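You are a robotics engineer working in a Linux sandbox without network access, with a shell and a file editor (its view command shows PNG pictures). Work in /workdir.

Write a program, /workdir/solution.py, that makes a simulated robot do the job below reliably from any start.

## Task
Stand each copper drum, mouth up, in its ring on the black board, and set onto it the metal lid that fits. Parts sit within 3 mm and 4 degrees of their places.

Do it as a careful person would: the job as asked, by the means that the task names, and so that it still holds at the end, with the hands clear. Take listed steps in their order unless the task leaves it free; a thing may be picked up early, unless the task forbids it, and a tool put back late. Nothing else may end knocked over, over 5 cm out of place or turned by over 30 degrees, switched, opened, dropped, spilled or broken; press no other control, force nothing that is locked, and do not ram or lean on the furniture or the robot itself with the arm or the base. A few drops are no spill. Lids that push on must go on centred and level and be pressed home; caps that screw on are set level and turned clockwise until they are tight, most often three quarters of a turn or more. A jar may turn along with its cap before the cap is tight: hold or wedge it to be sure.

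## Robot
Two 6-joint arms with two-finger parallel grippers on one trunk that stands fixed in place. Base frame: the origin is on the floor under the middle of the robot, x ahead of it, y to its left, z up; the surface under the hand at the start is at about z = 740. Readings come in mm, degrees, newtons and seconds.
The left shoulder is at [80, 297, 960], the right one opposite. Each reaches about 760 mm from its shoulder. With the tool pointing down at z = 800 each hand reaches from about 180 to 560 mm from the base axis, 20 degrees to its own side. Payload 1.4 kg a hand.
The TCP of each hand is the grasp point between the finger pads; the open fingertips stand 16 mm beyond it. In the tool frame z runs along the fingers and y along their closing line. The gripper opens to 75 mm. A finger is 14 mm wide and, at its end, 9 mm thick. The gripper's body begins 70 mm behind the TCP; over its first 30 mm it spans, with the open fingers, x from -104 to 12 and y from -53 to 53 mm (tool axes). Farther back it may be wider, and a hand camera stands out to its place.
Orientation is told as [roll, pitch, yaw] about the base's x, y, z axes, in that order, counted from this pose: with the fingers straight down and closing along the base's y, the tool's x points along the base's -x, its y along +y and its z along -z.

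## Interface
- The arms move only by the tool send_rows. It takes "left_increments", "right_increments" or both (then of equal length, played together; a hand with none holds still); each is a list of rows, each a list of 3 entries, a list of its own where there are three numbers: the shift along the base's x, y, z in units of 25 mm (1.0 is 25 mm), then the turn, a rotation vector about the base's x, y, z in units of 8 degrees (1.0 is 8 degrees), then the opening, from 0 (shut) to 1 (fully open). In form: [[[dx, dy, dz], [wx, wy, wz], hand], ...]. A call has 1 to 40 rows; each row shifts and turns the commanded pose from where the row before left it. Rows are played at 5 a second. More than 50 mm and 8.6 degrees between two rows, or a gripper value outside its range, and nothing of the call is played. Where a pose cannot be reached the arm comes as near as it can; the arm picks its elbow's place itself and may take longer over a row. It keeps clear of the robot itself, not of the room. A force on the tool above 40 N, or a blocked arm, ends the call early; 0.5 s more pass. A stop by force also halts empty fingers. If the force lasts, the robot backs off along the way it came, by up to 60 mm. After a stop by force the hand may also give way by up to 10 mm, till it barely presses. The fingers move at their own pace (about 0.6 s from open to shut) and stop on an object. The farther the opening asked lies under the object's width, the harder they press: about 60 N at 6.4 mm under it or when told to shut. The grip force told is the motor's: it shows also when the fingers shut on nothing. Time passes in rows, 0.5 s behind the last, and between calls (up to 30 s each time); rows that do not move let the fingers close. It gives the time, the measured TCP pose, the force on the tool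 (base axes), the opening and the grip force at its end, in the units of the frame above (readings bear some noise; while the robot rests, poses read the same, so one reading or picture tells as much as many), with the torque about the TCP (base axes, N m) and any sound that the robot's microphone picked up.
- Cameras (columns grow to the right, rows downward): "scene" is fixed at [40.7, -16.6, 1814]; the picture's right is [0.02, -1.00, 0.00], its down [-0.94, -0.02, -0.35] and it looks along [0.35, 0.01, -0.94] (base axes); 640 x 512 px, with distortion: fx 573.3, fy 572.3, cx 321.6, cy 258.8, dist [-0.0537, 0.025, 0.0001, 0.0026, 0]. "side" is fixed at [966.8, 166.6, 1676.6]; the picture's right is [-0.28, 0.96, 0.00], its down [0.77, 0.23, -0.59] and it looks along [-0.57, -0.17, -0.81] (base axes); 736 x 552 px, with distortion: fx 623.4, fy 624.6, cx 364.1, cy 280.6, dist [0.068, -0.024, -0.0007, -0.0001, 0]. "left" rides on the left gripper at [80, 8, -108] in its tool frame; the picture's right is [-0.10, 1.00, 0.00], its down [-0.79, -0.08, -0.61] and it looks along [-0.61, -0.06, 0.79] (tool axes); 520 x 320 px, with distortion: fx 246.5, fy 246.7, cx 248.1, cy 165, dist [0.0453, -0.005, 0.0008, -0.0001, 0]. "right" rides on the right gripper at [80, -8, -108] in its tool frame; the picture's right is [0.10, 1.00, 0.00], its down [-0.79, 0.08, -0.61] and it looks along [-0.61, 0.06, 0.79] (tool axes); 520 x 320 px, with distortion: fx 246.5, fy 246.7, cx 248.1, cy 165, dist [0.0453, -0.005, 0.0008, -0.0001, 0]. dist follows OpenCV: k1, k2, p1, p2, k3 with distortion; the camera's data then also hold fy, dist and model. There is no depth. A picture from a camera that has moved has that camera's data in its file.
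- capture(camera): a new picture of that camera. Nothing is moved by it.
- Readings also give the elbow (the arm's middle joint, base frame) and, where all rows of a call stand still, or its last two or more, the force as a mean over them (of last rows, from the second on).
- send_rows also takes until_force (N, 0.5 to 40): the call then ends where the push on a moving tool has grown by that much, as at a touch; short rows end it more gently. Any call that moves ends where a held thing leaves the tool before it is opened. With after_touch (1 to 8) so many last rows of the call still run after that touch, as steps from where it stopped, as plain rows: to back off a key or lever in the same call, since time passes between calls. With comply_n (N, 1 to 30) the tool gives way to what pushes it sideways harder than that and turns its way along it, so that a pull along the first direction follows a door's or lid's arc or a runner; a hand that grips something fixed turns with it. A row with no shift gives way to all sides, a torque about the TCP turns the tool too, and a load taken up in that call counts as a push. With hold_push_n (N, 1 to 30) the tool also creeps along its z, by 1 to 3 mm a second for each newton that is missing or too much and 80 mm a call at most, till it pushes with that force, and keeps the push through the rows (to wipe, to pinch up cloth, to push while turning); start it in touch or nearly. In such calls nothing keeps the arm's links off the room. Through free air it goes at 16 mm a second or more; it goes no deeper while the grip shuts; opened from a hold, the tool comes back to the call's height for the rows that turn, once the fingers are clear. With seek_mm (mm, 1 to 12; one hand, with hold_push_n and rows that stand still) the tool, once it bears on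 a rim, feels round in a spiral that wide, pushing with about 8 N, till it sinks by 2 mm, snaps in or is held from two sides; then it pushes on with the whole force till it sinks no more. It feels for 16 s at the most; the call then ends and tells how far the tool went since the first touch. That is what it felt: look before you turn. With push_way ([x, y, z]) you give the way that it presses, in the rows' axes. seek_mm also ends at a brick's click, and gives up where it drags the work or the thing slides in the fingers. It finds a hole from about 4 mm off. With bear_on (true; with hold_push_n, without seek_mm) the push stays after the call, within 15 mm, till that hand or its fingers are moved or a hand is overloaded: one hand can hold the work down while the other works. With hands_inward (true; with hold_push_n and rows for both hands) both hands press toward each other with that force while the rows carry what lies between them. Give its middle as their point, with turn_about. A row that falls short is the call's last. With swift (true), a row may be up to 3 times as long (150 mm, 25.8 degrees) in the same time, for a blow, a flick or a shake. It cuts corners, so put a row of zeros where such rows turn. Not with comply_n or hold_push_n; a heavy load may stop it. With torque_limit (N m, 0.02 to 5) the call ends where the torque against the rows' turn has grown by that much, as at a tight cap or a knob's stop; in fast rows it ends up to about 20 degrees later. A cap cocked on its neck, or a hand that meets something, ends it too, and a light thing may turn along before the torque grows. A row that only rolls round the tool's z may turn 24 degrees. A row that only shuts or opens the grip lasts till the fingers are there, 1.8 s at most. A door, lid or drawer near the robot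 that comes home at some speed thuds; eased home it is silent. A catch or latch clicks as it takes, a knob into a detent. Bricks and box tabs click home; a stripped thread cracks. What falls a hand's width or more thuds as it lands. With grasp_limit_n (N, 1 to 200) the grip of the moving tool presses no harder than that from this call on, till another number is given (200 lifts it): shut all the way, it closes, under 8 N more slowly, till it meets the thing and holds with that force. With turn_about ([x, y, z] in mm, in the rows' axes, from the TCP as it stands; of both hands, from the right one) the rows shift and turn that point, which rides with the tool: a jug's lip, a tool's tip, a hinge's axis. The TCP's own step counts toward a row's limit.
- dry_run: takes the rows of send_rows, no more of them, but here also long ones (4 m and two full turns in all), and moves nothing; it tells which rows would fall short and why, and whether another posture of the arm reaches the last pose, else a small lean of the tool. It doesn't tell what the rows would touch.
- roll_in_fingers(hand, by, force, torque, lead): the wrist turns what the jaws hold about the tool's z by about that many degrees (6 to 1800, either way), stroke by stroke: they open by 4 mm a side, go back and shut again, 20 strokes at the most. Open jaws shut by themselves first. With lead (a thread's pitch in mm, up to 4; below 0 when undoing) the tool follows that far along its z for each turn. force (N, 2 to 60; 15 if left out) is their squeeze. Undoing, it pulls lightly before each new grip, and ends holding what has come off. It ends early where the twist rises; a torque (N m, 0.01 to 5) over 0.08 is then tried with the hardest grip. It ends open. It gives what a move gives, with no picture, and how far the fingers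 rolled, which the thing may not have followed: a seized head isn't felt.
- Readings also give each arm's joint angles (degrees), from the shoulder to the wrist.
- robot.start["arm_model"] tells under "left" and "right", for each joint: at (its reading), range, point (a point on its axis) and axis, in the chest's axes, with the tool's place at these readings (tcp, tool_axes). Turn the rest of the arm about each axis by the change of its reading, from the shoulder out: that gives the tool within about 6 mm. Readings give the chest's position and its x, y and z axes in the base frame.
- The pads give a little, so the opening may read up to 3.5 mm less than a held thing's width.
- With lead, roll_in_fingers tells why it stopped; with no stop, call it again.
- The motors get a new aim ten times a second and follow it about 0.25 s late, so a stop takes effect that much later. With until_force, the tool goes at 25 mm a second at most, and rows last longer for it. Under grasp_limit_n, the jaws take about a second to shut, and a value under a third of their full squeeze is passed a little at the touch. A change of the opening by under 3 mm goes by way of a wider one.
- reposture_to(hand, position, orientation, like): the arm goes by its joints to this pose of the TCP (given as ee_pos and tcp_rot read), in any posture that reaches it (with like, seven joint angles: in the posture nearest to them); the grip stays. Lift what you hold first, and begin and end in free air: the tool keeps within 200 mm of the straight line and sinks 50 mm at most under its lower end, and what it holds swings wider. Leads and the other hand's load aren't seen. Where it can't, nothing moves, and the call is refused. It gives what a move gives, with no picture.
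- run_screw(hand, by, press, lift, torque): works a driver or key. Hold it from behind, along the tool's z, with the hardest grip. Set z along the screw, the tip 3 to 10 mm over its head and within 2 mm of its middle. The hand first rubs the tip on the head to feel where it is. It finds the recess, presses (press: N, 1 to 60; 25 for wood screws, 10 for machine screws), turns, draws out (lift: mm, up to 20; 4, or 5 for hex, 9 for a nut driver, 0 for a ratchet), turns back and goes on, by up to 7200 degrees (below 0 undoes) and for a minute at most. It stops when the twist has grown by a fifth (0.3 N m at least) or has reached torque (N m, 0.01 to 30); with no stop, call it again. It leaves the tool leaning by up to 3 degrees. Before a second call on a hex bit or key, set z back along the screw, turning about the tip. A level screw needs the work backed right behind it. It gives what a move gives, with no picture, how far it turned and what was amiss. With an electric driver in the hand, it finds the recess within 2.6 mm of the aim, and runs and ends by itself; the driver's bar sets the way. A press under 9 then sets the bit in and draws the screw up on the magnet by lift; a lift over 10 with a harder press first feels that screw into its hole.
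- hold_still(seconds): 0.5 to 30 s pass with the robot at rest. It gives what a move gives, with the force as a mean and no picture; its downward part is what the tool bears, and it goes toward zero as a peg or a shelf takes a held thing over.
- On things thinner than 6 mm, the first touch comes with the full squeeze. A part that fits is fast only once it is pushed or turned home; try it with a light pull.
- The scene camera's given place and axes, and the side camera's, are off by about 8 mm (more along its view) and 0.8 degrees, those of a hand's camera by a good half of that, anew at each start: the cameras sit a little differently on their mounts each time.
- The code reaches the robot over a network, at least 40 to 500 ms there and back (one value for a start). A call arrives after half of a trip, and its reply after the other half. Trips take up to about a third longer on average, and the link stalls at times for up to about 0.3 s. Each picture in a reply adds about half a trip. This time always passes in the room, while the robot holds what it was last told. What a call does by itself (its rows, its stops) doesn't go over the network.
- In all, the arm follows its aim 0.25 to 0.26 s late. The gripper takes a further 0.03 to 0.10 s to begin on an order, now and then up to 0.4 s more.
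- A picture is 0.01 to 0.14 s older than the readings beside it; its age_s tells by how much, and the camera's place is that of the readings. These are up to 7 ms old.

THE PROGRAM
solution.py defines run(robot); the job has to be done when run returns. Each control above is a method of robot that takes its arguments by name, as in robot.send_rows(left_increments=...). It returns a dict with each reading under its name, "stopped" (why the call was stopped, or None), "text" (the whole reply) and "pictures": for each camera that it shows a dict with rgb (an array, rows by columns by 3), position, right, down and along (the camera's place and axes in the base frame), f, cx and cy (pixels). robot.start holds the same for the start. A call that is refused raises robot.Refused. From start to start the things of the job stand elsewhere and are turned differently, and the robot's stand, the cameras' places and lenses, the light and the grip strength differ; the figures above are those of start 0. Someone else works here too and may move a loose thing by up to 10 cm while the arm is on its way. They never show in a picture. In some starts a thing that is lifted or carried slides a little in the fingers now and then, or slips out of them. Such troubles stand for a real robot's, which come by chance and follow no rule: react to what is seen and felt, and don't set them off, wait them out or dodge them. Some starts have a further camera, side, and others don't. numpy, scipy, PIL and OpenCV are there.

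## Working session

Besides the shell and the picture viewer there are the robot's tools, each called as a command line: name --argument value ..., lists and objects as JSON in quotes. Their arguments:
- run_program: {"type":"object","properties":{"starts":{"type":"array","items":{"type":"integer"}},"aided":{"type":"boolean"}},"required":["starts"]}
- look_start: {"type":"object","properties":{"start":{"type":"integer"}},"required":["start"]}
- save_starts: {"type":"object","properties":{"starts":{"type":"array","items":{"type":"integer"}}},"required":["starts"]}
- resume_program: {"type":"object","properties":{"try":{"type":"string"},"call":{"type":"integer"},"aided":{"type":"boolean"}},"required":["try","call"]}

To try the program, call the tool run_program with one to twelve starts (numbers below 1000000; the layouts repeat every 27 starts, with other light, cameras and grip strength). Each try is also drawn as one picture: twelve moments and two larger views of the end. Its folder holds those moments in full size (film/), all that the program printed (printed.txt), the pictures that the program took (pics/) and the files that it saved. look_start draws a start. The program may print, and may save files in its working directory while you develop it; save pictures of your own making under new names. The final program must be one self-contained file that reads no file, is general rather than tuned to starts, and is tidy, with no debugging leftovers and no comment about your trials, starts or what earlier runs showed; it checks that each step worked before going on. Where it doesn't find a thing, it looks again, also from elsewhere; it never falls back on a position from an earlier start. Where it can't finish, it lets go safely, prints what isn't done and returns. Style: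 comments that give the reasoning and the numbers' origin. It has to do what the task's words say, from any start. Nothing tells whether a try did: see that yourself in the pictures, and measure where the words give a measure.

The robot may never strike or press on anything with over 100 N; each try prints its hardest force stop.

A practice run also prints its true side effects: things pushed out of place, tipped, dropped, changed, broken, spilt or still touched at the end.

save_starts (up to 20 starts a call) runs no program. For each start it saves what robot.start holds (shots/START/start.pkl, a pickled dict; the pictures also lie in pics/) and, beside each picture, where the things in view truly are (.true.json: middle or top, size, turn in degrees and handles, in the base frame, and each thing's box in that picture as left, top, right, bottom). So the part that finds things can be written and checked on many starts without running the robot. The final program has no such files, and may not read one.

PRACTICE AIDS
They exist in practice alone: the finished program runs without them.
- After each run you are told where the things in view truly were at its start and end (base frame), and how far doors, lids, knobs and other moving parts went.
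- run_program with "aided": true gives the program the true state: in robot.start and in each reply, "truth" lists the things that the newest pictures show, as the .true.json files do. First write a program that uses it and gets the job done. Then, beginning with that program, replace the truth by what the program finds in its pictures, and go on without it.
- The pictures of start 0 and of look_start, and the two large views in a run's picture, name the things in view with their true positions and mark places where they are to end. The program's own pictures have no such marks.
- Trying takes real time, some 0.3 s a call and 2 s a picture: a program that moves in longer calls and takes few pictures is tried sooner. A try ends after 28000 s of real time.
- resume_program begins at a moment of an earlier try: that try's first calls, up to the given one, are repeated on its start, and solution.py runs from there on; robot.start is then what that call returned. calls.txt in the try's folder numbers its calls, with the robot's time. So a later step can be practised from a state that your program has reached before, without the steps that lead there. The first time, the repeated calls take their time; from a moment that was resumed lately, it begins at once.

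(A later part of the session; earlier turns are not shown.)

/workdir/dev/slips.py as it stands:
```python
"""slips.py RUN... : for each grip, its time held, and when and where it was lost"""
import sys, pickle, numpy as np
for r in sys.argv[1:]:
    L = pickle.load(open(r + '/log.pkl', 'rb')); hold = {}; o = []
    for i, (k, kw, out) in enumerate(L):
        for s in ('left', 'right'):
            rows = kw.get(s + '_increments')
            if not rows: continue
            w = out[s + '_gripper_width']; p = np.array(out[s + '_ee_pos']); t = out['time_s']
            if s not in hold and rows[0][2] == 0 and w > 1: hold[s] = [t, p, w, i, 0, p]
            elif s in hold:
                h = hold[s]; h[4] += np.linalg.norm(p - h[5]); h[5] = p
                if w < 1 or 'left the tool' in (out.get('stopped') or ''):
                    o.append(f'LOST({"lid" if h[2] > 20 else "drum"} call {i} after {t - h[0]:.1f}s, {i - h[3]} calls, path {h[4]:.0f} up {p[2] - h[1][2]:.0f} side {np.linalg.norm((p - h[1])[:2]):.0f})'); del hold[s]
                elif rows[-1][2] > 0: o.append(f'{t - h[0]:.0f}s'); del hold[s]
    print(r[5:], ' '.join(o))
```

```bash
cd /workdir && python3 dev/slips.py runs/01*; for r in runs/011_start2; do sed -n '/226 p/,/231 p/p;/307 p/,/311 p/p' $r/printed.txt | cut -c1-150; done
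```

```text
010_start1 16s 33s 38s 69s 31s 39s
010_start5 28s 19s 21s 48s 25s 33s 33s
011_start2 17s 26s LOST(drum call 115 after 2.1s, 1 calls, path 34 up 34 side 2) 45s 62s LOST(lid call 229 after 5.0s, 3 calls, path 105 up 105 side 2) 70s LOST(lid call 310 after 5.9s, 3 calls, path 140 up 140 side 1) 41s 36s
011_start3 36s 29s 30s 66s 20s 30s 34s
011_start4 13s 20s 18s 42s 64s 22s 19s
011_start6 17s 19s 39s 22s 35s 18s
011_start7 18s 18s 21s 22s 14s 24s 46s 27s 24s
011_start8 LOST(drum call 45 after 7.7s, 4 calls, path 219 up 62 side 171) 46s 30s 85s 72s 50s 33s 24s
[226 p 72]   shut 30.9
[227 p 72]       mv r [ 576.8 -398.5  813.2] len 30.0 err [-1.7  0.4 -2.1  0.1  0.6  0. ] F [-0.4, -0.1, -3.6]
[228 p 73]   held 0.92 1.0 110 30.9 [ 1.6  1.3 -0.3  0.4 -0.1 -0. ] tcp in part [-0.1  0.  40.8]
[229 p 73]       mv r [ 576.  -399.1  881.8] len 70.51 err [ 2.9  0.5  7.  -0.2 -1.1 -0.1] F [-1.0, 0.3, -1.5]
[230 p 73] STOPPED stopped in row 1 (right hand): the held thing left the tool; the commanded pose is now the measured one
A step did not work: the right arm stopped in row 1 (right hand): the held thing left the tool; the commanded pose is now the measured one.
[233 p 73]       mv r [ 575.  -392.   928.1] len 40.0 err [-0.2 -0.3 -3.4 -0.   0.7  0.3] F [7.2, -0.1, 0.9]
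[235 p 73]       mv r [ 137.2 -537.8 1000. ] len 467.29 err [ 2.   0.4  1.3 -0.4 -0.2  0.3] F [1.0, -2.8, 0.3]
[237 p 74]   confirm small lid 0.94 [ 0.   0.  -0.2  0.   0.1  0. ]
[237 p 74]   confirm medium lid 0.94 [ 0.   0.  -0.5  0.1  0.   0. ]
[237 p 74]   confirm small drum 0.75 [-0.6 -0.2  1.4 -0.4  0.1 -0. ]
[237 p 74]   confirm medium drum 0.82 [-0.4  0.4 -2.2 -0.3  0.1  0. ]
[237 p 74]   confirm large drum 0.89 [-0.5  0.5 -2.2  0.1  0.8  0. ]
[237 p 74]   found large lid 0.94 [ 574.2 -393.6  740. ] 0.0
[237 p 74] PLAN large lid right [ 574.2 -393.6  740. ] [ 0.  0. 41.] lean -8 -120.0 10.0 4.2 [ 379.  -266.9  809. ] True
[238 p 74]       mv r [ 570.  -400.8  905. ] len 462.15 err [-0.5  1.  -2.4  0.4  0.3 -0.1] F [0.7, -0.4, 0.3]
[239 p 74]       mv r [ 570.  -400.8  840.4] len 62.19 err [-2.4  0.5 -4.7  0.3  0.6 -0.1] F [-4.1, 0.9, 0.5]
[240 p 75]   see large lid 0.93 1.0 133 [ 2.3 -0.2  2.1 -0.2  0.4 -0. ]
[240 p 75]   miss [ -2.1  -4.3 -53.5]
[241 p 75]       mv r [ 575.  -396.8  810.8] len 25.9 err [-4.6  0.6 -4.3  0.4  1.3 -0. ] F [-8.0, 1.1, 0.3]
[242 p 75]       mv r [ 575.  -396.8  810.8] len 6.37 err [-0.9  0.7 -2.7  0.1  0.4 -0. ] F [0.1, -1.0, -0.9]
[243 p 75]       mv r [ 575.  -396.8  810.8] len 2.96 err [ 1.  -1.   1.1 -0.2 -0.4 -0. ] F [7.7, -2.5, -0.6]
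[244 p 76]   see large lid 0.92 1.0 117 [ 0.4 -1.   0.8 -0.2  0.   0. ]
[244 p 76]   miss [  1.4   1.3 -28.3]
[245 p 76]       mv r [ 577.2 -394.4  783.9] len 28.38 err [-0.5  0.3  2.   0.   0.1  0.1] F [-2.9, 0.2, 0.6]
[246 p 76]       mv r [ 577.2 -394.4  783.9] len 2.05 err [-0.7  0.1  0.7  0.   0.1  0.1] F [-3.0, 0.0, 2.0]
[247 p 77]   see large lid 0.92 1.0 110 [ 0.1  1.3 -0.6 -0.   0.1 -0. ]
[247 p 77]   miss [ 0.3  0.5 -1.7]
[248 p 77]   shut 30.9
[249 p 77]       mv r [ 577.1 -394.   812.8] len 30.0 err [-0.3  0.1  0.5 -0.4  0.2  0.1] F [5.7, -1.7, -3.7]
[250 p 78]   held 0.92 1.0 111 30.9 [ 0.2 -0.6  1.9  0.1  0.2 -0. ] tcp in part [-0.5 -0.2 40.8]
[251 p 78]       mv r [ 577.8 -393.2  881.8] len 68.32 err [-0.7 -0.5 -0.2 -0.2  0.3 -0.1] F [4.0, -2.6, -2.0]
[252 p 78]       mv r [ 378.6 -267.1  882.8] len 235.42 err [ 3.5  0.3  0.7 -0.1 -1.1 -0.2] F [5.7, 0.2, -1.4]
[253 p 79]   held 0.81 0.89 112 30.8 [-0.1 -0.  -0.3  0.3  0.6  0. ] tcp in part [-0.8  0.1 41.2]
[253 p 79]   board 0.86 327 [-2.2 -0.6 -0.2 -0.2  0.3  0.3]
[253 p 79]   OFFSET [ 5.3  0.5 33.4] 0.8 height 11.0
[254 p 79]       mv r [ 377.2 -267.2  861.4] len 22.9 err [ 3.1  0.9  0.   0.1 -1.  -0.1] F [1.6, -0.3, 0.8]
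[255 p 79]       mv r [ 377.2 -267.2  861.4] len 3.19 err [ 2.5 -0.4 -1.8 -0.2 -0.6 -0.1] F [-2.4, -0.6, -1.4]
[256 p 79]       mv r [ 377.2 -267.2  861.4] len 3.06 err [ 0.5  1.6 -1.3  0.7 -0.1 -0.2] F [1.9, 1.4, -3.7]
[257 p 79]       mv r [ 377.2 -267.2  861.4] len 2.13 err [ 0.   0.6  2.   0.  -0.3  0.1] F [-0.9, -0.7, -2.3]
[258 p 80]   held 0.83 0.91 112 30.8 [-0.  -0.   0.1  0.1 -0.  -0. ] tcp in part [-0.7  0.2 41.1]
[258 p 80]   board 0.87 302 [-2.3 -0.2 -0.2 -0.3  0.2  0.2]
[258 p 80]   OFFSET [ 0.3  0.1 12.9] 0.3 height 11.0
[259 p 80]       mv r [ 376.8 -266.5  847.2] len 16.29 err [ 3.2  0.1  9.4  0.  -0.9 -0.2] F [-1.3, -1.1, 5.0]
[260 p 81]   held 0.83 0.91 111 30.8 [ 0.8  0.3  0.1  0.3 -0.8  0. ] tcp in part [-0.9  0.1 41.1]
[260 p 81]   board 0.84 289 [-1.5 -0.  -1.3 -0.3  0.1  0.2]
[260 p 81]   OFFSET [3.7 0.2 7.1] 1.7 height -3.36
[261 p 81]       mv r [ 377.3 -266.2  860.6] len 4.63 err [-1.4  0.1 -2.5 -0.  -0.1 -0. ] F [-4.8, -1.0, -2.5]
[262 p 81]       mv r [ 377.3 -266.2  860.6] len 2.87 err [-0.4 -0.2 -1.3 -0.1  0.3  0.2] F [-3.9, -0.5, -1.6]
[263 p 81]       mv r [ 377.3 -266.2  860.6] len 1.4 err [ 0.1  0.8  0.8  0.2  0.  -0.3] F [4.6, 1.1, -2.2]
[264 p 81]       mv r [ 377.3 -266.2  860.6] len 1.08 err [ 2.   0.6  0.2  0.1 -0.5 -0.1] F [4.3, 0.7, -2.0]
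[265 p 82]   held 0.82 0.91 110 30.8 [-0.   0.  -0.  -0.1 -0.1 -0. ] tcp in part [-0.9  0.1 41.1]
[265 p 82]   board 0.86 297 [-2.  -0.8 -0.1 -0.3  0.2  0.1]
[265 p 82]   OFFSET [ 2.6  1.4 10.4] 0.5 height 11.0
[266 p 82]       mv r [ 376.7 -267.2  861.7] len 2.67 err [-1.3 -0.2  0.6 -0.1  0.  -0. ] F [4.9, 0.5, -1.7]
[267 p 82]       mv r [ 376.7 -267.2  861.7] len 1.41 err [-1.4  0.2 -0.  -0.   0.3  0.1] F [-5.4, -0.7, -1.8]
[268 p 82]       mv r [ 376.7 -267.2  861.7] len 1.47 err [ 1.4  0.7  0.1  0.1 -0.1  0.1] F [-5.0, 0.5, -0.8]
[269 p 82]       mv r [ 376.7 -267.2  861.7] len 1.53 err [ 2.4  0.9 -0.2  0.2 -0.4 -0. ] F [3.0, 1.1, -1.7]
[270 p 83]   held 0.83 0.91 111 30.8 [-0.  -0.   0.   0.1  0.1 -0. ] tcp in part [-0.9  0.2 41.1]
[270 p 83]   board 0.85 299 [-1.5 -1.4  0.2 -0.2  0.2 -0.1]
[270 p 83]   OFFSET [ 2.4  1.4 10.9] 0.3 height 11.0
[271 p 83]       mv r [ 376.8 -267.9  861.7] len 2.6 err [-0.9  0.3  0.4 -0.1  0.   0. ] F [4.9, 0.2, -1.6]
[272 p 83]       mv r [ 376.8 -267.9  861.7] len 1.01 err [-1.6  0.4  0.3 -0.   0.2  0. ] F [-3.1, -0.1, -2.5]
[273 p 83]       mv r [ 376.8 -267.9  861.7] len 1.71 err [-0.1  0.9 -0.7 -0.   0.1  0. ] F [-4.1, 0.0, -0.9]
[274 p 83]       mv r [ 376.8 -267.9  861.7] len 1.13 err [ 0.1  0.8 -0.5  0.1  0.   0. ] F [1.7, 0.6, -2.2]
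[275 p 84]   held 0.83 0.91 111 30.8 [-0.  -0.  -0.   0.1 -0.2 -0. ] tcp in part [-0.8  0.2 41.1]
[275 p 84]   board 0.87 301 [-1.5 -1.4 -0.  -0.2  0.2 -0.1]
[275 p 84]   OFFSET [-0.   0.7 10.8] 0.3 height 11.0
[276 p 84]       mv r [ 376.9 -267.8  845.8] len 15.62 err [ 0.8  0.1  6.7  0.2 -0.4  0. ] F [1.9, 1.6, 3.5]
[277 p 85]   held 0.82 0.91 110 30.8 [-0.1 -0.  -0.  -0.1 -0.1 -0. ] tcp in part [-0.6  0.2 41.1]
[277 p 85]   board 0.84 283 [-1.1 -1.6 -0.6 -0.3  0.2 -0. ]
[277 p 85]   OFFSET [0.1 0.4 2.5] 0.4 height -4.8
[278 p 85]       mv r [ 377.5 -267.9  845. ] len 7.7 err [-0.1  0.1  7.3  0.1 -0.4  0. ] F [0.9, 0.6, 4.2]
[279 p 86]   held 0.84 0.92 111 30.8 [-0.1 -0.  -0.1  0.   0.3 -0. ] tcp in part [-0.7  0.3 41.2]
[279 p 86]   board 0.85 285 [-0.9 -1.7 -0.8 -0.2  0.2 -0.1]
[279 p 86]   OFFSET [-0.1  0.3  2.5] 0.2 height -5.16
[280 p 86]       mv r [ 377.5 -268.   844.5] len 7.98 err [-0.2  0.2  7.7  0.2 -0.1 -0. ] F [1.9, 0.6, 2.9]
[281 p 87]   held 0.84 0.92 111 30.8 [-0. -0. -0.  0. -0. -0.] tcp in part [-0.7  0.3 41.2]
[281 p 87]   board 0.86 285 [-0.9 -1.6 -0.7 -0.3  0.1 -0.1]
[281 p 87]   OFFSET [-0.3  0.2  2.3] 0.2 height -5.52
[282 p 87]       mv r [ 377.5 -267.9  844.2] len 8.23 err [-0.1  0.4  7.9  0.1 -0.1 -0.1] F [2.6, 0.1, 4.2]
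[283 p 88]   held 0.84 0.92 111 30.8 [-0.  -0.   0.1 -0.   0.1 -0. ] tcp in part [-0.7  0.3 41.1]
[283 p 88]   board 0.85 284 [-0.8 -1.3 -1.  -0.3  0.1 -0. ]
[283 p 88]   OFFSET [-0.5 -0.1  2.3] 0.1 height -5.88
[284 p 88]       mv r [ 377.6 -267.5  843.6] len 8.54 err [-0.3 -0.1  8.4  0.1  0.1  0. ] F [0.9, -0.5, 4.5]
[285 p 89]   held 0.84 0.92 111 30.8 [-0.  -0.  -0.   0.1  0.1 -0. ] tcp in part [-0.7  0.3 41.2]
[285 p 89]   board 0.85 284 [-0.9 -1.3 -1.  -0.3  0.2 -0. ]
[285 p 89]   OFFSET [-0.7 -0.2  2.2] 0.2 height -6.24
[286 p 89]       mv r [ 377.6 -267.5  843.2] len 8.83 err [-0.6 -0.1  8.5  0.1  0.2  0. ] F [0.5, -0.4, 4.8]
[287 p 90]   held 0.84 0.92 111 30.8 [-0.   0.  -0.  -0.1 -0.1  0. ] tcp in part [-0.7  0.3 41.2]
[287 p 90]   board 0.85 284 [-0.8 -1.3 -0.9 -0.3  0.1 -0. ]
[287 p 90]   OFFSET [-0.7 -0.2  2. ] 0.1 height -6.6
[288 p 90]       mv r [ 377.6 -267.5  843. ] len 9.02 err [-0.7 -0.1  8.8  0.1  0.1  0. ] F [1.1, 1.3, 5.1]
[289 p 91]   held 0.84 0.92 111 30.8 [-0.  -0.   0.  -0.   0.1 -0. ] tcp in part [-0.7  0.3 41.1]
[289 p 91]   board 0.86 284 [-0.8 -1.3 -1.  -0.3  0.1 -0. ]
[289 p 91]   OFFSET [-0.8 -0.2  2.1] 0.2 height -6.96
[290 p 91]       mv r [ 377.7 -267.5  842.5] len 9.41 err [-0.6 -0.3  9.   0.   0.2  0. ] F [1.9, 1.2, 4.4]
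[291 p 92]   held 0.84 0.92 111 30.8 [-0.1  0.  -0.  -0.   0.1 -0. ] tcp in part [-0.7  0.2 41.2]
[291 p 92]   board 0.84 283 [-0.6 -1.4 -1.1 -0.3  0.1 -0. ]
[291 p 92]   OFFSET [-1.  -0.2  2. ] 0.3 height -7.32
[294 p 92]       mv r [ 382.4 -266.5  891.7] len 40.0 err [-3.1  0.  -1.5 -0.1  0.8  0.2] F [-0.1, -0.6, -1.8]
[295 p 93]   board 0.92 353 [-2.2 -0.4 -0.2 -0.2  0.2  0.2]
[295 p 93]   INSPECT large lid 0.92 [-0.9 -0.3  2.4] 0.7 at [ 379.  -266.9  809. ]
[296 p 93]       mv r [ 379.4 -266.3  905. ] len 14.39 err [-1.1 -0.2  0.3  0.  -0.1 -0.1] F [-0.1, -0.3, -2.5]
[297 p 93]       mv r [ 137.2 -537.8 1000. ] len 375.11 err [-0.3  1.6  0.8  0.4  0.2 -0.1] F [1.3, -3.7, 1.7]
[299 p 94]   confirm small lid 0.94 [ 0.   0.  -0.2  0.   0.1  0. ]
[299 p 94]   confirm medium lid 0.94 [ 0.   0.  -0.4  0.1  0.   0. ]
[299 p 94]   confirm large lid 0.94 [ 0.2  0.4  0.6  0.1  0.  -0. ]
[299 p 94]   confirm small drum 0.76 [-0.6 -0.2  1.5 -0.4  0.1 -0. ]
[299 p 94]   confirm medium drum 0.82 [-0.4  0.4 -2.4 -0.3  0.1  0. ]
[299 p 94] PLAN medium lid right [ 417.9 -507.2  740. ] [ 0.  0. 41.] lean 0 -30.0 10.0 0.1 [ 380.3 -128.1  801. ] True
[300 p 94]       mv r [ 417.9 -507.2  905. ] len 298.22 err [-2.5  0.   3.4  0.4 -0.1  0.3] F [-7.3, 2.8, -2.3]
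[301 p 94]       mv r [ 417.9 -507.2  841. ] len 67.43 err [-1.3 -0.2  2.7  0.   0.3 -0.1] F [-0.2, -0.7, 2.5]
[302 p 95]   see medium lid 0.93 1.0 139 [ 1.3 -2.1  2.9 -0.7  0.5 -0. ]
[302 p 95]   miss [  3.5  -0.3 -59.9]
[303 p 95]       mv r [ 419.7 -508.4  811.9] len 32.14 err [-0.2 -0.8  1.2  0.4 -0.2 -0.1] F [-0.4, -1.4, 2.3]
[304 p 96]   see medium lid 0.93 1.0 126 [ 0.3  0.2 -0.  -0.2  0.1  0. ]
[304 p 96]   miss [  0.1  -0.7 -29.4]
[305 p 96]       mv r [ 419.9 -508.4  783.9] len 29.44 err [-0.4  0.1  0.1 -0.1  0.2  0.1] F [0.0, -1.0, 1.3]
[306 p 97]   see medium lid 0.91 1.0 106 [ 0.1 -0.  -0.2 -0.1 -0.1  0. ]
[306 p 97]   miss [ 0.5  0.3 -0.4]
[307 p 97]   shut 30.7
[307 p 97]   shut 30.7
[308 p 97]       mv r [ 419.6 -508.4  813.3] len 30.0 err [-0.4  0.6 -2.   0.1  0.6  0. ] F [-1.3, -0.2, -4.3]
[308 p 97]       mv r [ 419.6 -508.4  813.3] len 30.0 err [-0.4  0.6 -2.   0.1  0.6  0. ] F [-1.3, -0.2, -4.3]
[309 p 98]   held 0.91 1.0 107 30.7 [ 0.1  0.1  0.8 -0.1  0.3 -0. ] tcp in part [-0.7  0.1 40.6]
[309 p 98]   held 0.91 1.0 107 30.7 [ 0.1  0.1  0.8 -0.1  0.3 -0. ] tcp in part [-0.7  0.1 40.6]
[310 p 98] STOPPED stopped in row 9 (right hand): the held thing left the tool; the commanded pose is now the measured one
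[310 p 98] STOPPED stopped in row 9 (right hand): the held thing left the tool; the commanded pose is now the measured one
A step did not work: the right arm stopped in row 9 (right hand): the held thing left the tool; the commanded pose is now the measured one.
A step did not work: the right arm stopped in row 9 (right hand): the held thing left the tool; the commanded pose is now the measured one.
[313 p 98]       mv r [ 419.5 -506.8  963.5] len 40.0 err [ 0.7  0.4 -4.2  0.2  0.3  0. ] F [0.5, -0.5, -1.7]
[313 p 98]       mv r [ 419.5 -506.8  963.5] len 40.0 err [ 0.7  0.4 -4.2  0.2  0.3  0. ] F [0.5, -0.5, -1.7]
[314 p 98]       mv r [ 137.2 -537.8 1000. ] len 287.61 err [-0.5  1.5  3.  -0.5 -0.   0.3] F [1.6, -3.2, 2.2]
[314 p 98]       mv r [ 137.2 -537.8 1000. ] len 287.61 err [-0.5  1.5  3.  -0.5 -0.   0.3] F [1.6, -3.2, 2.2]
[316 p 99]   confirm small lid 0.94 [ 0.  -0.  -0.1  0.   0.1  0. ]
[316 p 99]   confirm small lid 0.94 [ 0.  -0.  -0.1  0.   0.1  0. ]
[316 p 99]   confirm large lid 0.94 [ 0.2  0.4  0.5  0.1  0.  -0. ]
[316 p 99]   confirm large lid 0.94 [ 0.2  0.4  0.5  0.1  0.  -0. ]
[316 p 99]   confirm small drum 0.76 [-0.5 -0.3  1.6 -0.4  0.1 -0. ]
[316 p 99]   confirm small drum 0.76 [-0.5 -0.3  1.6 -0.4  0.1 -0. ]
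[316 p 99]   confirm medium drum 0.83 [-0.4  0.4 -2.3 -0.3  0.1  0. ]
[316 p 99]   confirm medium drum 0.83 [-0.4  0.4 -2.3 -0.3  0.1  0. ]
[316 p 99]   found medium lid 0.94 [ 424.7 -499.   740. ] 0.0
[316 p 99]   found medium lid 0.94 [ 424.7 -499.   740. ] 0.0
[316 p 99] PLAN medium lid right [ 424.7 -499.   740. ] [ 0.  0. 41.] lean 0 0.0 10.0 0.2 [ 380.3 -128.1  801. ] True
[316 p 99] PLAN medium lid right [ 424.7 -499.   740. ] [ 0.  0. 41.] lean 0 0.0 10.0 0.2 [ 380.3 -128.1  801. ] True
[317 p 99]       mv r [ 424.7 -499.   905. ] len 306.62 err [-0.5  0.1  1.4  0.3 -0.2 -0.1] F [-7.2, 2.6, -1.3]
[317 p 99]       mv r [ 424.7 -499.   905. ] len 306.62 err [-0.5  0.1  1.4  0.3 -0.2 -0.1] F [-7.2, 2.6, -1.3]
[318 p 99]       mv r [ 424.7 -499.   841. ] len 65.39 err [-0.6 -1.2  1.  -0.  -0.3  0.1] F [0.1, -0.1, 2.4]
[318 p 99]       mv r [ 424.7 -499.   841. ] len 65.39 err [-0.6 -1.2  1.  -0.  -0.3  0.1] F [0.1, -0.1, 2.4]
[319 p100]   see medium lid 0.93 1.0 140 [ 1.3 -2.1  2.7 -0.6  0.2 -0. ]
[319 p100]   see medium lid 0.93 1.0 140 [ 1.3 -2.1  2.7 -0.6  0.2 -0. ]
[319 p100]   miss [  2.3   0.  -58.5]
[319 p100]   miss [  2.3   0.  -58.5]
[320 p100]       mv r [ 426.3 -500.2  811.7] len 30.56 err [ 0.2 -0.   0.   0.1  0.2  0.2] F [0.8, -1.1, 2.0]
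[320 p100]       mv r [ 426.3 -500.2  811.7] len 30.56 err [ 0.2 -0.   0.   0.1  0.2  0.2] F [0.8, -1.1, 2.0]
[321 p101]   see medium lid 0.93 1.0 125 [ 0.   0.2  0.2 -0.3  0.1 -0. ]
[321 p101]   see medium lid 0.93 1.0 125 [ 0.   0.2  0.2 -0.3  0.1 -0. ]
[321 p101]   miss [  0.   -0.3 -27.9]
[321 p101]   miss [  0.   -0.3 -27.9]
[322 p101]       mv r [ 426.3 -500.1  783.9] len 27.92 err [ 0.1  0.3  0.8  0.1 -0.2 -0. ] F [0.7, -0.3, 1.9]
[322 p101]       mv r [ 426.3 -500.1  783.9] len 27.92 err [ 0.1  0.3  0.8  0.1 -0.2 -0. ] F [0.7, -0.3, 1.9]
[323 p102]   see medium lid 0.91 1.0 107 [ 0.   0.2 -0.2  0.1  0.1 -0. ]
[323 p102]   see medium lid 0.91 1.0 107 [ 0.   0.2 -0.2  0.1  0.1 -0. ]
[323 p102]   miss [ 0.3  0.1 -1.1]
[323 p102]   miss [ 0.3  0.1 -1.1]
[324 p102]   shut 30.9
[324 p102]   shut 30.9
[325 p102]       mv r [ 425.6 -499.7  812.7] len 30.0 err [ 1.1 -0.3  0.7 -0.   0.   0. ] F [-1.1, 0.7, -3.9]
[325 p102]       mv r [ 425.6 -499.7  812.7] len 30.0 err [ 1.1 -0.3  0.7 -0.   0.   0. ] F [-1.1, 0.7, -3.9]
< truncated lines 180-193 >
...t 11.0
[331 p104]       mv r [ 378.6 -127.5  853. ] len 21.02 err [ 1.6  0.1 -0.9 -0.2  0.2 -0. ] F [3.7, 1.2, 0.4]
[331 p104]       mv r [ 378.6 -127.5  853. ] len 21.02 err [ 1.6  0.1 -0.9 -0.2  0.2 -0. ] F [3.7, 1.2, 0.4]
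[332 p104]       mv r [ 378.6 -127.5  853. ] len 1.8 err [ 0.8  1.1  2.6  0.3 -0.5  0.1] F [5.4, 2.5, -1.9]
[332 p104]       mv r [ 378.6 -127.5  853. ] len 1.8 err [ 0.8  1.1  2.6  0.3 -0.5  0.1] F [5.4, 2.5, -1.9]
[333 p104]       mv r [ 378.6 -127.5  853. ] len 2.91 err [-0.1 -1.1  0.9 -0.1  0.  -0.2] F [-5.6, -2.4, -1.6]
[333 p104]       mv r [ 378.6 -127.5  853. ] len 2.91 err [-0.1 -1.1  0.9 -0.1  0.  -0.2] F [-5.6, -2.4, -1.6]
[334 p104]       mv r [ 378.6 -127.5  853. ] len 1.45 err [ 2.5  1.2  1.   0.1 -0.6 -0. ] F [-2.5, -1.5, -1.8]
[334 p104]       mv r [ 378.6 -127.5  853. ] len 1.45 err [ 2.5  1.2  1.   0.1 -0.6 -0. ] F [-2.5, -1.5, -1.8]
[335 p105]   held 0.91 1.0 106 30.9 [ 0.1  0.   0.1  0.  -0.1 -0. ] tcp in part [-1.1  0.1 39.7]
[335 p105]   held 0.91 1.0 106 30.9 [ 0.1  0.   0.1  0.  -0.1 -0. ] tcp in part [-1.1  0.1 39.7]
[335 p105]   board 0.82 321 [-0.4  0.7  1.3 -0.1 -0.1  0. ]
[335 p105]   board 0.82 321 [-0.4  0.7  1.3 -0.1 -0.1  0. ]
[335 p105]   OFFSET [ 3.   0.8 12.2] 0.7 height 11.0
[335 p105]   OFFSET [ 3.   0.8 12.2] 0.7 height 11.0
[336 p105]       mv r [ 378.7 -127.3  853. ] len 2.83 err [-0.8 -0.5 -0.2 -0.2  0.1  0. ] F [1.7, -0.1, 0.5]
[336 p105]       mv r [ 378.7 -127.3  853. ] len 2.83 err [-0.8 -0.5 -0.2 -0.2  0.1  0. ] F [1.7, -0.1, 0.5]
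[337 p105]       mv r [ 378.7 -127.3  853. ] len 0.96 err [-0.7 -0.4 -0.1 -0.2  0.2  0. ] F [-2.2, -1.6, -2.1]
[337 p105]       mv r [ 378.7 -127.3  853. ] len 0.96 err [-0.7 -0.4 -0.1 -0.2  0.2  0. ] F [-2.2, -1.6, -2.1]
[338 p105]       mv r [ 378.7 -127.3  853. ] len 0.8 err [ 1.8  2.1  1.7  0.4 -0.4  0. ] F [6.5, 1.9, -2.6]
[338 p105]       mv r [ 378.7 -127.3  853. ] len 0.8 err [ 1.8  2.1  1.7  0.4 -0.4  0. ] F [6.5, 1.9, -2.6]
[339 p105]       mv r [ 378.7 -127.3  853. ] len 3.23 err [ 0.6 -0.2  0.4  0.  -0.1  0. ] F [0.5, 0.9, 0.6]
[339 p105]       mv r [ 378.7 -127.3  853. ] len 3.23 err [ 0.6 -0.2  0.4  0.  -0.1  0. ] F [0.5, 0.9, 0.6]
[340 p106]   held 0.91 1.0 106 30.9 [-0.  -0.   0.1 -0.  -0.  -0. ] tcp in part [-1.1  0.1 39.6]
[340 p106]   held 0.91 1.0 106 30.9 [-0.  -0.   0.1 -0.  -0.  -0. ] tcp in part [-1.1  0.1 39.6]
[340 p106]   board 0.81 324 [-0.5 -0.3  1.3 -0.1  0.  -0.1]
[340 p106]   board 0.81 324 [-0.5 -0.3  1.3 -0.1  0.  -0.1]
[340 p106]   OFFSET [ 0.5  0.7 11.7] 0.2 height 11.0
[340 p106]   OFFSET [ 0.5  0.7 11.7] 0.2 height 11.0
[341 p106]       mv r [ 378.8 -128.3  838.2] len 15.43 err [-0.8  0.7  4.5  0.2  0.2 -0. ] F [3.9, 1.8, 4.2]
[341 p106]       mv r [ 378.8 -128.3  838.2] len 15.43 err [-0.8  0.7  4.5  0.2  0.2 -0. ] F [3.9, 1.8, 4.2]
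[342 p107]   held 0.91 1.0 106 30.9 [-0.  -0.  -0.   0.  -0.1 -0. ] tcp in part [-1.   0.1 39.7]
[342 p107]   held 0.91 1.0 106 30.9 [-0.  -0.  -0.   0.  -0.1 -0. ] tcp in part [-1.   0.1 39.7]
[342 p107]   board 0.81 329 [-0.   0.5  1.2 -0.  -0.1 -0. ]
[342 p107]   board 0.81 329 [-0.   0.5  1.2 -0.  -0.1 -0. ]
[342 p107]   OFFSET [-1.5 -0.2  1.2] 0.3 height -3.72
[342 p107]   OFFSET [-1.5 -0.2  1.2] 0.3 height -3.72
[343 p107]       mv r [ 379.2 -127.6  844.8] len 2.25 err [ 0.8 -0.   1.6  0.  -0.   0.2] F [1.4, 0.6, -2.2]
[343 p107]       mv r [ 379.2 -127.6  844.8] len 2.25 err [ 0.8 -0.   1.6  0.  -0.   0.2] F [1.4, 0.6, -2.2]
[344 p107]       mv r [ 379.2 -127.6  844.8] len 1.76 err [ 0.3 -0.3  1.1  0.   0.1 -0. ] F [5.0, 2.3, -2.4]
[344 p107]       mv r [ 379.2 -127.6  844.8] len 1.76 err [ 0.3 -0.3  1.1  0.   0.1 -0. ] F [5.0, 2.3, -2.4]
[345 p108]   held 0.91 1.0 106 30.9 [-0.  0. -0.  0.  0. -0.] tcp in part [-1.   0.1 39.7]
[345 p108]   held 0.91 1.0 106 30.9 [-0.  0. -0.  0.  0. -0.] tcp in part [-1.   0.1 39.7]
[345 p108]   board 0.81 326 [ 0.1  0.1  1.6 -0.1 -0.1 -0.1]
[345 p108]   board 0.81 326 [ 0.1  0.1  1.6 -0.1 -0.1 -0.1]
[345 p108]   OFFSET [0.3 0.1 3.8] 0.2 height 3.0
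[345 p108]   OFFSET [0.3 0.1 3.8] 0.2 height 3.0
[346 p108]       mv r [ 379.2 -127.9  837.9] len 8.2 err [-0.2  0.2  5.   0.1  0.   0. ] F [2.9, 1.5, 3.2]
[346 p108]       mv r [ 379.2 -127.9  837.9] len 8.2 err [-0.2  0.2  5.   0.1  0.   0. ] F [2.9, 1.5, 3.2]
[347 p109]   held 0.91 1.0 106 30.9 [-0. -0.  0. -0.  0. -0.] tcp in part [-1.   0.1 39.7]
[347 p109]   held 0.91 1.0 106 30.9 [-0. -0.  0. -0.  0. -0.] tcp in part [-1.   0.1 39.7]
[347 p109]   board 0.8 326 [-0.1  0.5  0.9 -0.1 -0.1 -0. ]
[347 p109]   board 0.8 326 [-0.1  0.5  0.9 -0.1 -0.1 -0. ]
[347 p109]   OFFSET [-0.2 -0.3  1.4] 0.1 height -4.44
[347 p109]   OFFSET [-0.2 -0.3  1.4] 0.1 height -4.44
[350 p109]       mv r [ 378.4 -127.8  883.2] len 40.0 err [ 0.6  0.1  0.7  0.1  0.  -0. ] F [-1.0, -0.2, -3.5]
[350 p109]       mv r [ 378.4 -127.8  883.2] len 40.0 err [ 0.6  0.1  0.7  0.1  0.  -0. ] F [-1.0, -0.2, -3.5]
[351 p110]   board 0.86 336 [-0.6  0.3  1.5 -0.1 -0.  -0. ]
[351 p110]   board 0.86 336 [-0.6  0.3  1.5 -0.1 -0.  -0. ]
[351 p110]   INSPECT medium lid 0.93 [-0.2 -0.4  1.2] 0.5 at [ 380.3 -128.1  801. ]
[351 p110]   INSPECT medium lid 0.93 [-0.2 -0.4  1.2] 0.5 at [ 380.3 -128.1  801. ]
[352 p110]       mv r [ 378.9 -128.   905. ] len 21.13 err [-0.2 -0.1  0.1  0.1 -0.   0. ] F [0.1, -0.4, -2.4]
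[352 p110]       mv r [ 378.9 -128.   905. ] len 21.13 err [-0.2 -0.1  0.1  0.1 -0.   0. ] F [0.1, -0.4, -2.4]
[353 p110]       mv r [ 137.2 -537.8 1000. ] len 484.93 err [ 0.   1.9  1.4 -0.4 -0.2  0.4] F [2.7, -3.7, 2.1]
[353 p110]       mv r [ 137.2 -537.8 1000. ] len 484.93 err [ 0.   1.9  1.4 -0.4 -0.2  0.4] F [2.7, -3.7, 2.1]
[355 p111]   confirm small lid 0.94 [-0. -0. -0.  0.  0.  0.]
[355 p111]   confirm small lid 0.94 [-0. -0. -0.  0.  0.  0.]
[355 p111]   confirm medium lid 0.94 [ 0.3 -0.2  1.5  0.3 -0.1 -0. ]
[355 p111]   confirm medium lid 0.94 [ 0.3 -0.2  1.5  0.3 -0.1 -0. ]
[355 p111]   confirm large lid 0.94 [ 0.2  0.4  0.6  0.1  0.  -0. ]
[355 p111]   confirm large lid 0.94 [ 0.2  0.4  0.6  0.1  0.  -0. ]
[355 p111]   confirm small drum 0.76 [-0.5 -0.3  1.5 -0.4  0.1 -0. ]
[355 p111]   confirm small drum 0.76 [-0.5 -0.3  1.5 -0.4  0.1 -0. ]
[355 p111] PLAN small lid right [ 535.6 -215.9  740. ] [ 0.  0. 41.] lean 8 10.0 10.0 1.8 [381.2  -3.4 793. ] True
[355 p111] PLAN small lid right [ 535.6 -215.9  740. ] [ 0.  0. 41.] lean 8 10.0 10.0 1.8 [381.2  -3.4 793. ] True
[356 p111]       mv r [ 527.4 -217.4  905. ] len 513.22 err [-0.6 -1.3  1.3 -0.1  0.1 -0.2] F [-6.9, -2.7, -2.0]
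[356 p111]       mv r [ 527.4 -217.4  905. ] len 513.22 err [-0.6 -1.3  1.3 -0.1  0.1 -0.2] F [-6.9, -2.7, -2.0]
[357 p111]       mv r [ 527.4 -217.4  840.4] len 65.89 err [-1.2 -1.1  2.3  0.  -0.2  0. ] F [0.7, -0.1, 2.0]
[357 p111]       mv r [ 527.4 -217.4  840.4] len 65.89 err [-1.2 -1.1  2.3  0.  -0.2  0. ] F [0.7, -0.1, 2.0]
[358 p112]   see small lid 0.93 1.0 127 [ 1.1  1.6  2.  -0.1 -0.1 -0. ]
[358 p112]   see small lid 0.93 1.0 127 [ 1.1  1.6  2.  -0.1 -0.1 -0. ]
[358 p112]   miss [  2.7  -2.5 -60.7]
[358 p112]   miss [  2.7  -2.5 -60.7]
[359 p112]       mv r [ 532.8 -214.9  810.8] len 32.91 err [-1.7 -1.5 -0.5 -0.2  0.7 -0.1] F [-5.5, -0.8, 0.4]
[359 p112]       mv r [ 532.8 -214.9  810.8] len 32.91 err [-1.7 -1.5 -0.5 -0.2  0.7 -0.1] F [-5.5, -0.8, 0.4]
[360 p112]       mv r [ 532.8 -214.9  810.8] len 2.37 err [-0.8 -0.4 -0.6 -0.1  0.3 -0. ] F [3.9, 0.8, -0.7]
[360 p112]       mv r [ 532.8 -214.9  810.8] len 2.37 err [-0.8 -0.4 -0.6 -0.1  0.3 -0. ] F [3.9, 0.8, -0.7]
[361 p113]   see small lid 0.92 1.0 116 [ 0.7  0.4  0.6 -0.1 -0.2  0. ]
[361 p113]   see small lid 0.92 1.0 116 [ 0.7  0.4  0.6 -0.1 -0.2  0. ]
[361 p113]   miss [  1.5  -0.7 -27.2]
[361 p113]   miss [  1.5  -0.7 -27.2]
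[362 p113]       mv r [ 537.2 -213.8  783.6] len 27.25 err [-1.7 -0.2 -0.4 -0.1  0.3  0. ] F [-3.1, -0.7, 0.2]
[362 p113]       mv r [ 537.2 -213.8  783.6] len 27.25 err [-1.7 -0.2 -0.4 -0.1  0.3  0. ] F [-3.1, -0.7, 0.2]
[363 p114]   see small lid 0.91 1.0 100 [-0.3  0.1 -0.6  0.   0.  -0. ]
[363 p114]   see small lid 0.91 1.0 100 [-0.3  0.1 -0.6  0.   0.  -0. ]
[363 p114]   miss [ 1.4 -0.2 -0.3]
[363 p114]   miss [ 1.4 -0.2 -0.3]
[364 p114]   shut 30.7
[364 p114]   shut 30.7
[365 p114]       mv r [ 536.9 -213.8  812.7] len 30.0 err [-1.7 -0.3 -1.  -0.1  0.5  0. ] F [4.2, 0.3, -2.4]
[365 p114]       mv r [ 536.9 -213.8  812.7] len 30.0 err [-1.7 -0.3 -1.  -0.1  0.5  0. ] F [4.2, 0.3, -2.4]
[366 p115]   held 0.92 1.0 111 30.7 [-1.4 -0.5  0.3 -0.1  0.4 -0. ] tcp in part [-0.3  0.  40.8]
[366 p115]   held 0.92 1.0 111 30.7 [-1.4 -0.5  0.3 -0.1  0.4 -0. ] tcp in part [-0.3  0.  40.8]
[367 p115]       mv r [ 534.8 -214.3  915.8] len 104.54 err [-0.3  0.   2.4  0.1 -0.3  0. ] F [6.2, 0.9, -0.7]
[367 p115]       mv r [ 534.8 -214.3  915.8] len 104.54 err [-0.3  0.   2.4  0.1 -0.3  0. ] F [6.2, 0.9, -0.7]
[368 p115]       mv r [381.   -3.4 915.8] len 260.87 err [ 0.1  0.3  0.5  0.2 -0.1 -0.2] F [4.4, 4.1, 0.8]
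[368 p115]       mv r [381.   -3.4 915.8] len 260.87 err [ 0.1  0.3  0.5  0.2 -0.1 -0.2] F [4.4, 4.1, 0.8]
[369 p115]       mv r [381.   -3.4 866.8] len 49.55 err [ 0.6  0.8  1.6  0.3 -0.4  0.1] F [1.2, 0.4, 0.7]
[369 p115]       mv r [381.   -3.4 866.8] len 49.55 err [ 0.6  0.8  1.6  0.3 -0.4  0.1] F [1.2, 0.4, 0.7]
[370 p116]   held 0.92 1.0 110 30.7 [-0.  -0.   0.2  0.  -0.  -0. ] tcp in part [-0.2  0.1 40.6]
[370 p116]   held 0.92 1.0 110 30.7 [-0.  -0.   0.2  0.  -0.  -0. ] tcp in part [-0.2  0.1 40.6]
[370 p116]   board 0.97 155 [-0.7  1.8  2.8  0.2  0.1 -0. ]
[370 p116]   board 0.97 155 [-0.7  1.8  2.8  0.2  0.1 -0. ]
[370 p116]   OFFSET [ 1.2 -0.6 31.4] 0.5 height 11.0
[370 p116]   OFFSET [ 1.2 -0.6 31.4] 0.5 height 11.0
[371 p116]       mv r [380.4  -2.  847.9] len 20.46 err [ 0.8  0.7 -0.  -0.2 -0.   0.1] F [-2.5, -2.1, 0.8]
[371 p116]       mv r [380.4  -2.  847.9] len 20.46 err [ 0.8  0.7 -0.  -0.2 -0.   0.1] F [-2.5, -2.1, 0.8]
[372 p116]       mv r [380.4  -2.  847.9] len 1.01 err [ 0.7 -0.  -0.5  0.1 -0.  -0.3] F [3.9, 4.1, -1.4]
[372 p116]       mv r [380.4  -2.  847.9] len 1.01 err [ 0.7 -0.  -0.5  0.1 -0.  -0.3] F [3.9, 4.1, -1.4]
[373 p116]       mv r [380.4  -2.  847.9] len 0.85 err [-1.3 -0.9 -0.  -0.2  0.2 -0. ] F [1.0, 1.4, -1.4]
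[373 p116]       mv r [380.4  -2.  847.9] len 0.85 err [-1.3 -0.9 -0.  -0.2  0.2 -0. ] F [1.0, 1.4, -1.4]
[374 p116]       mv r [380.4  -2.  847.9] len 1.55 err [ 0.9  1.2 -0.7  0.2 -0.4  0. ] F [0.0, -0.8, -0.5]
[374 p116]       mv r [380.4  -2.  847.9] len 1.55 err [ 0.9  1.2 -0.7  0.2 -0.4  0. ] F [0.0, -0.8, -0.5]
[375 p117]   held 0.92 1.0 110 30.7 [ 0.1 -0.  -0.  -0.  -0.1 -0. ] tcp in part [-0.3  0.1 40.7]
[375 p117]   held 0.92 1.0 110 30.7 [ 0.1 -0.  -0.  -0.  -0.1 -0. ] tcp in part [-0.3  0.1 40.7]
[375 p117]   board 0.96 135 [-1.1  2.2  2.7  0.2  0.1  0.1]
[375 p117]   board 0.96 135 [-1.1  2.2  2.7  0.2  0.1  0.1]
[375 p117]   OFFSET [ 1.4  0.7 10.3] 0.5 height 11.0
[375 p117]   OFFSET [ 1.4  0.7 10.3] 0.5 height 11.0
[376 p117]       mv r [380.   -1.6 847.9] len 1.46 err [ 0.8  0.8 -0.7  0.2 -0.3  0.1] F [-2.2, -2.7, -1.0]
[376 p117]       mv r [380.   -1.6 847.9] len 1.46 err [ 0.8  0.8 -0.7  0.2 -0.3  0.1] F [-2.2, -2.7, -1.0]
[377 p117]       mv r [380.   -1.6 847.9] len 1.38 err [-1.2 -0.7 -0.3 -0.3  0.2  0.1] F [-4.7, -4.9, -1.1]
[377 p117]       mv r [380.   -1.6 847.9] len 1.38 err [-1.2 -0.7 -0.3 -0.3  0.2  0.1] F [-4.7, -4.9, -1.1]
[378 p117]       mv r [380.   -1.6 847.9] len 1.39 err [-0.7 -0.5 -0.4 -0.2  0.1  0.1] F [-6.0, -4.9, -2.6]
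[378 p117]       mv r [380.   -1.6 847.9] len 1.39 err [-0.7 -0.5 -0.4 -0.2  0.1  0.1] F [-6.0, -4.9, -2.6]
[379 p117]       mv r [380.   -1.6 847.9] len 0.92 err [-0.8 -0.5 -0.  -0.2  0.2  0.2] F [-0.1, 0.2, -1.7]
[379 p117]       mv r [380.   -1.6 847.9] len 0.92 err [-0.8 -0.5 -0.  -0.2  0.2  0.2] F [-0.1, 0.2, -1.7]
[380 p118]   held 0.92 1.0 110 30.7 [-0.1 -0.   0.1 -0.1  0.2  0. ] tcp in part [-0.3  0.1 40.5]
[380 p118]   held 0.92 1.0 110 30.7 [-0.1 -0.   0.1 -0.1  0.2  0. ] tcp in part [-0.3  0.1 40.5]
[380 p118]   board 0.97 137 [-1.   2.3  3.   0.3  0.1  0. ]
[380 p118]   board 0.97 137 [-1.   2.3  3.   0.3  0.1  0. ]
[380 p118]   OFFSET [-1.1 -0.8 10.6] 0.5 height 11.0
[380 p118]   OFFSET [-1.1 -0.8 10.6] 0.5 height 11.0
[381 p118]       mv r [380.1  -1.7 848.2] len 1.08 err [ 0.   0.3 -0.5  0.  -0.  -0. ] F [4.9, 3.6, -0.6]
[381 p118]       mv r [380.1  -1.7 848.2] len 1.08 err [ 0.   0.3 -0.5  0.  -0.  -0. ] F [4.9, 3.6, -0.6]
[382 p119]   held 0.92 1.0 110 30.7 [ 0.1  0.  -0.1 -0.   0.   0. ] tcp in part [-0.4  0.  40.6]
[382 p119]   held 0.92 1.0 110 30.7 [ 0.1  0.  -0.1 -0.   0.   0. ] tcp in part [-0.4  0.  40.6]
[382 p119]   board 0.94 137 [-1.   2.4  3.5  0.2  0.  -0.1]
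[382 p119]   board 0.94 137 [-1.   2.4  3.5  0.2  0.  -0.1]
[382 p119]   OFFSET [-0.   0.1 10.1] 0.1 height 11.0
[382 p119]   OFFSET [-0.   0.1 10.1] 0.1 height 11.0
[383 p119]       mv r [380.   -1.4 833.5] len 14.22 err [ 0.9  0.3  3.6  0.2 -0.1 -0. ] F [2.2, 1.5, 3.1]
[383 p119]       mv r [380.   -1.4 833.5] len 14.22 err [ 0.9  0.3  3.6  0.2 -0.1 -0. ] F [2.2, 1.5, 3.1]
[384 p120]   held 0.92 1.0 110 30.7 [-0.1 -0.   0.1  0.1 -0.4 -0. ] tcp in part [-0.1  0.1 40.6]
[384 p120]   held 0.92 1.0 110 30.7 [-0.1 -0.   0.1  0.1 -0.4 -0. ] tcp in part [-0.1  0.1 40.6]
[384 p120]   board 0.91 139 [-0.8  1.7  3.1  0.1 -0.  -0.1]
[384 p120]   board 0.91 139 [-0.8  1.7  3.1  0.1 -0.  -0.1]
[384 p120]   OFFSET [0.6 0.8 0.4] 0.5 height -4.08
[384 p120]   OFFSET [0.6 0.8 0.4] 0.5 height -4.08
[387 p120]       mv r [375.4  -2.5 876.9] len 40.0 err [-0.  -0.7 -0.8 -0.1  0.1  0.1] F [-0.6, -0.6, -2.9]
[387 p120]       mv r [375.4  -2.5 876.9] len 40.0 err [-0.  -0.7 -0.8 -0.1  0.1  0.1] F [-0.6, -0.6, -2.9]
[388 p121]   board 0.99 135 [-1.   2.4  2.8  0.3  0.2  0. ]
[388 p121]   board 0.99 135 [-1.   2.4  2.8  0.3  0.2  0. ]
[388 p121]   INSPECT small lid 0.92 [0.4 0.7 0.6] 0.3 at [381.2  -3.4 793. ]
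[388 p121]   INSPECT small lid 0.92 [0.4 0.7 0.6] 0.3 at [381.2  -3.4 793. ]
[389 p121]       mv r [375.  -3. 905.] len 29.06 err [ 0.5  0.5 -0.5  0.1 -0.1 -0. ] F [-0.8, -1.3, -2.7]
[389 p121]       mv r [375.  -3. 905.] len 29.06 err [ 0.5  0.5 -0.5  0.1 -0.1 -0. ] F [-0.8, -1.3, -2.7]
[390 p121]       mv r [ 137.2 -537.8 1000. ] len 593.61 err [-0.1  0.5  1.6 -0.3 -0.   0.1] F [1.7, -3.9, 1.4]
[390 p121]       mv r [ 137.2 -537.8 1000. ] len 593.61 err [-0.1  0.5  1.6 -0.3 -0.   0.1] F [1.7, -3.9, 1.4]
[392 p122]   confirm small lid 0.93 [ 0.1 -0.3  0.5  0.2 -0.1 -0. ]
[392 p122]   confirm small lid 0.93 [ 0.1 -0.3  0.5  0.2 -0.1 -0. ]
[392 p122]   confirm medium lid 0.94 [ 0.3 -0.2  1.4  0.3 -0.1 -0. ]
[392 p122]   confirm medium lid 0.94 [ 0.3 -0.2  1.4  0.3 -0.1 -0. ]
[392 p122]   confirm large lid 0.94 [ 0.2  0.4  0.5  0.   0.  -0. ]
[392 p122]   confirm large lid 0.94 [ 0.2  0.4  0.5  0.   0.  -0. ]
All drums stand in their rings with their lids on.
All drums stand in their rings with their lids on.
cpu 77.848040252
cpu 77.848040252
```

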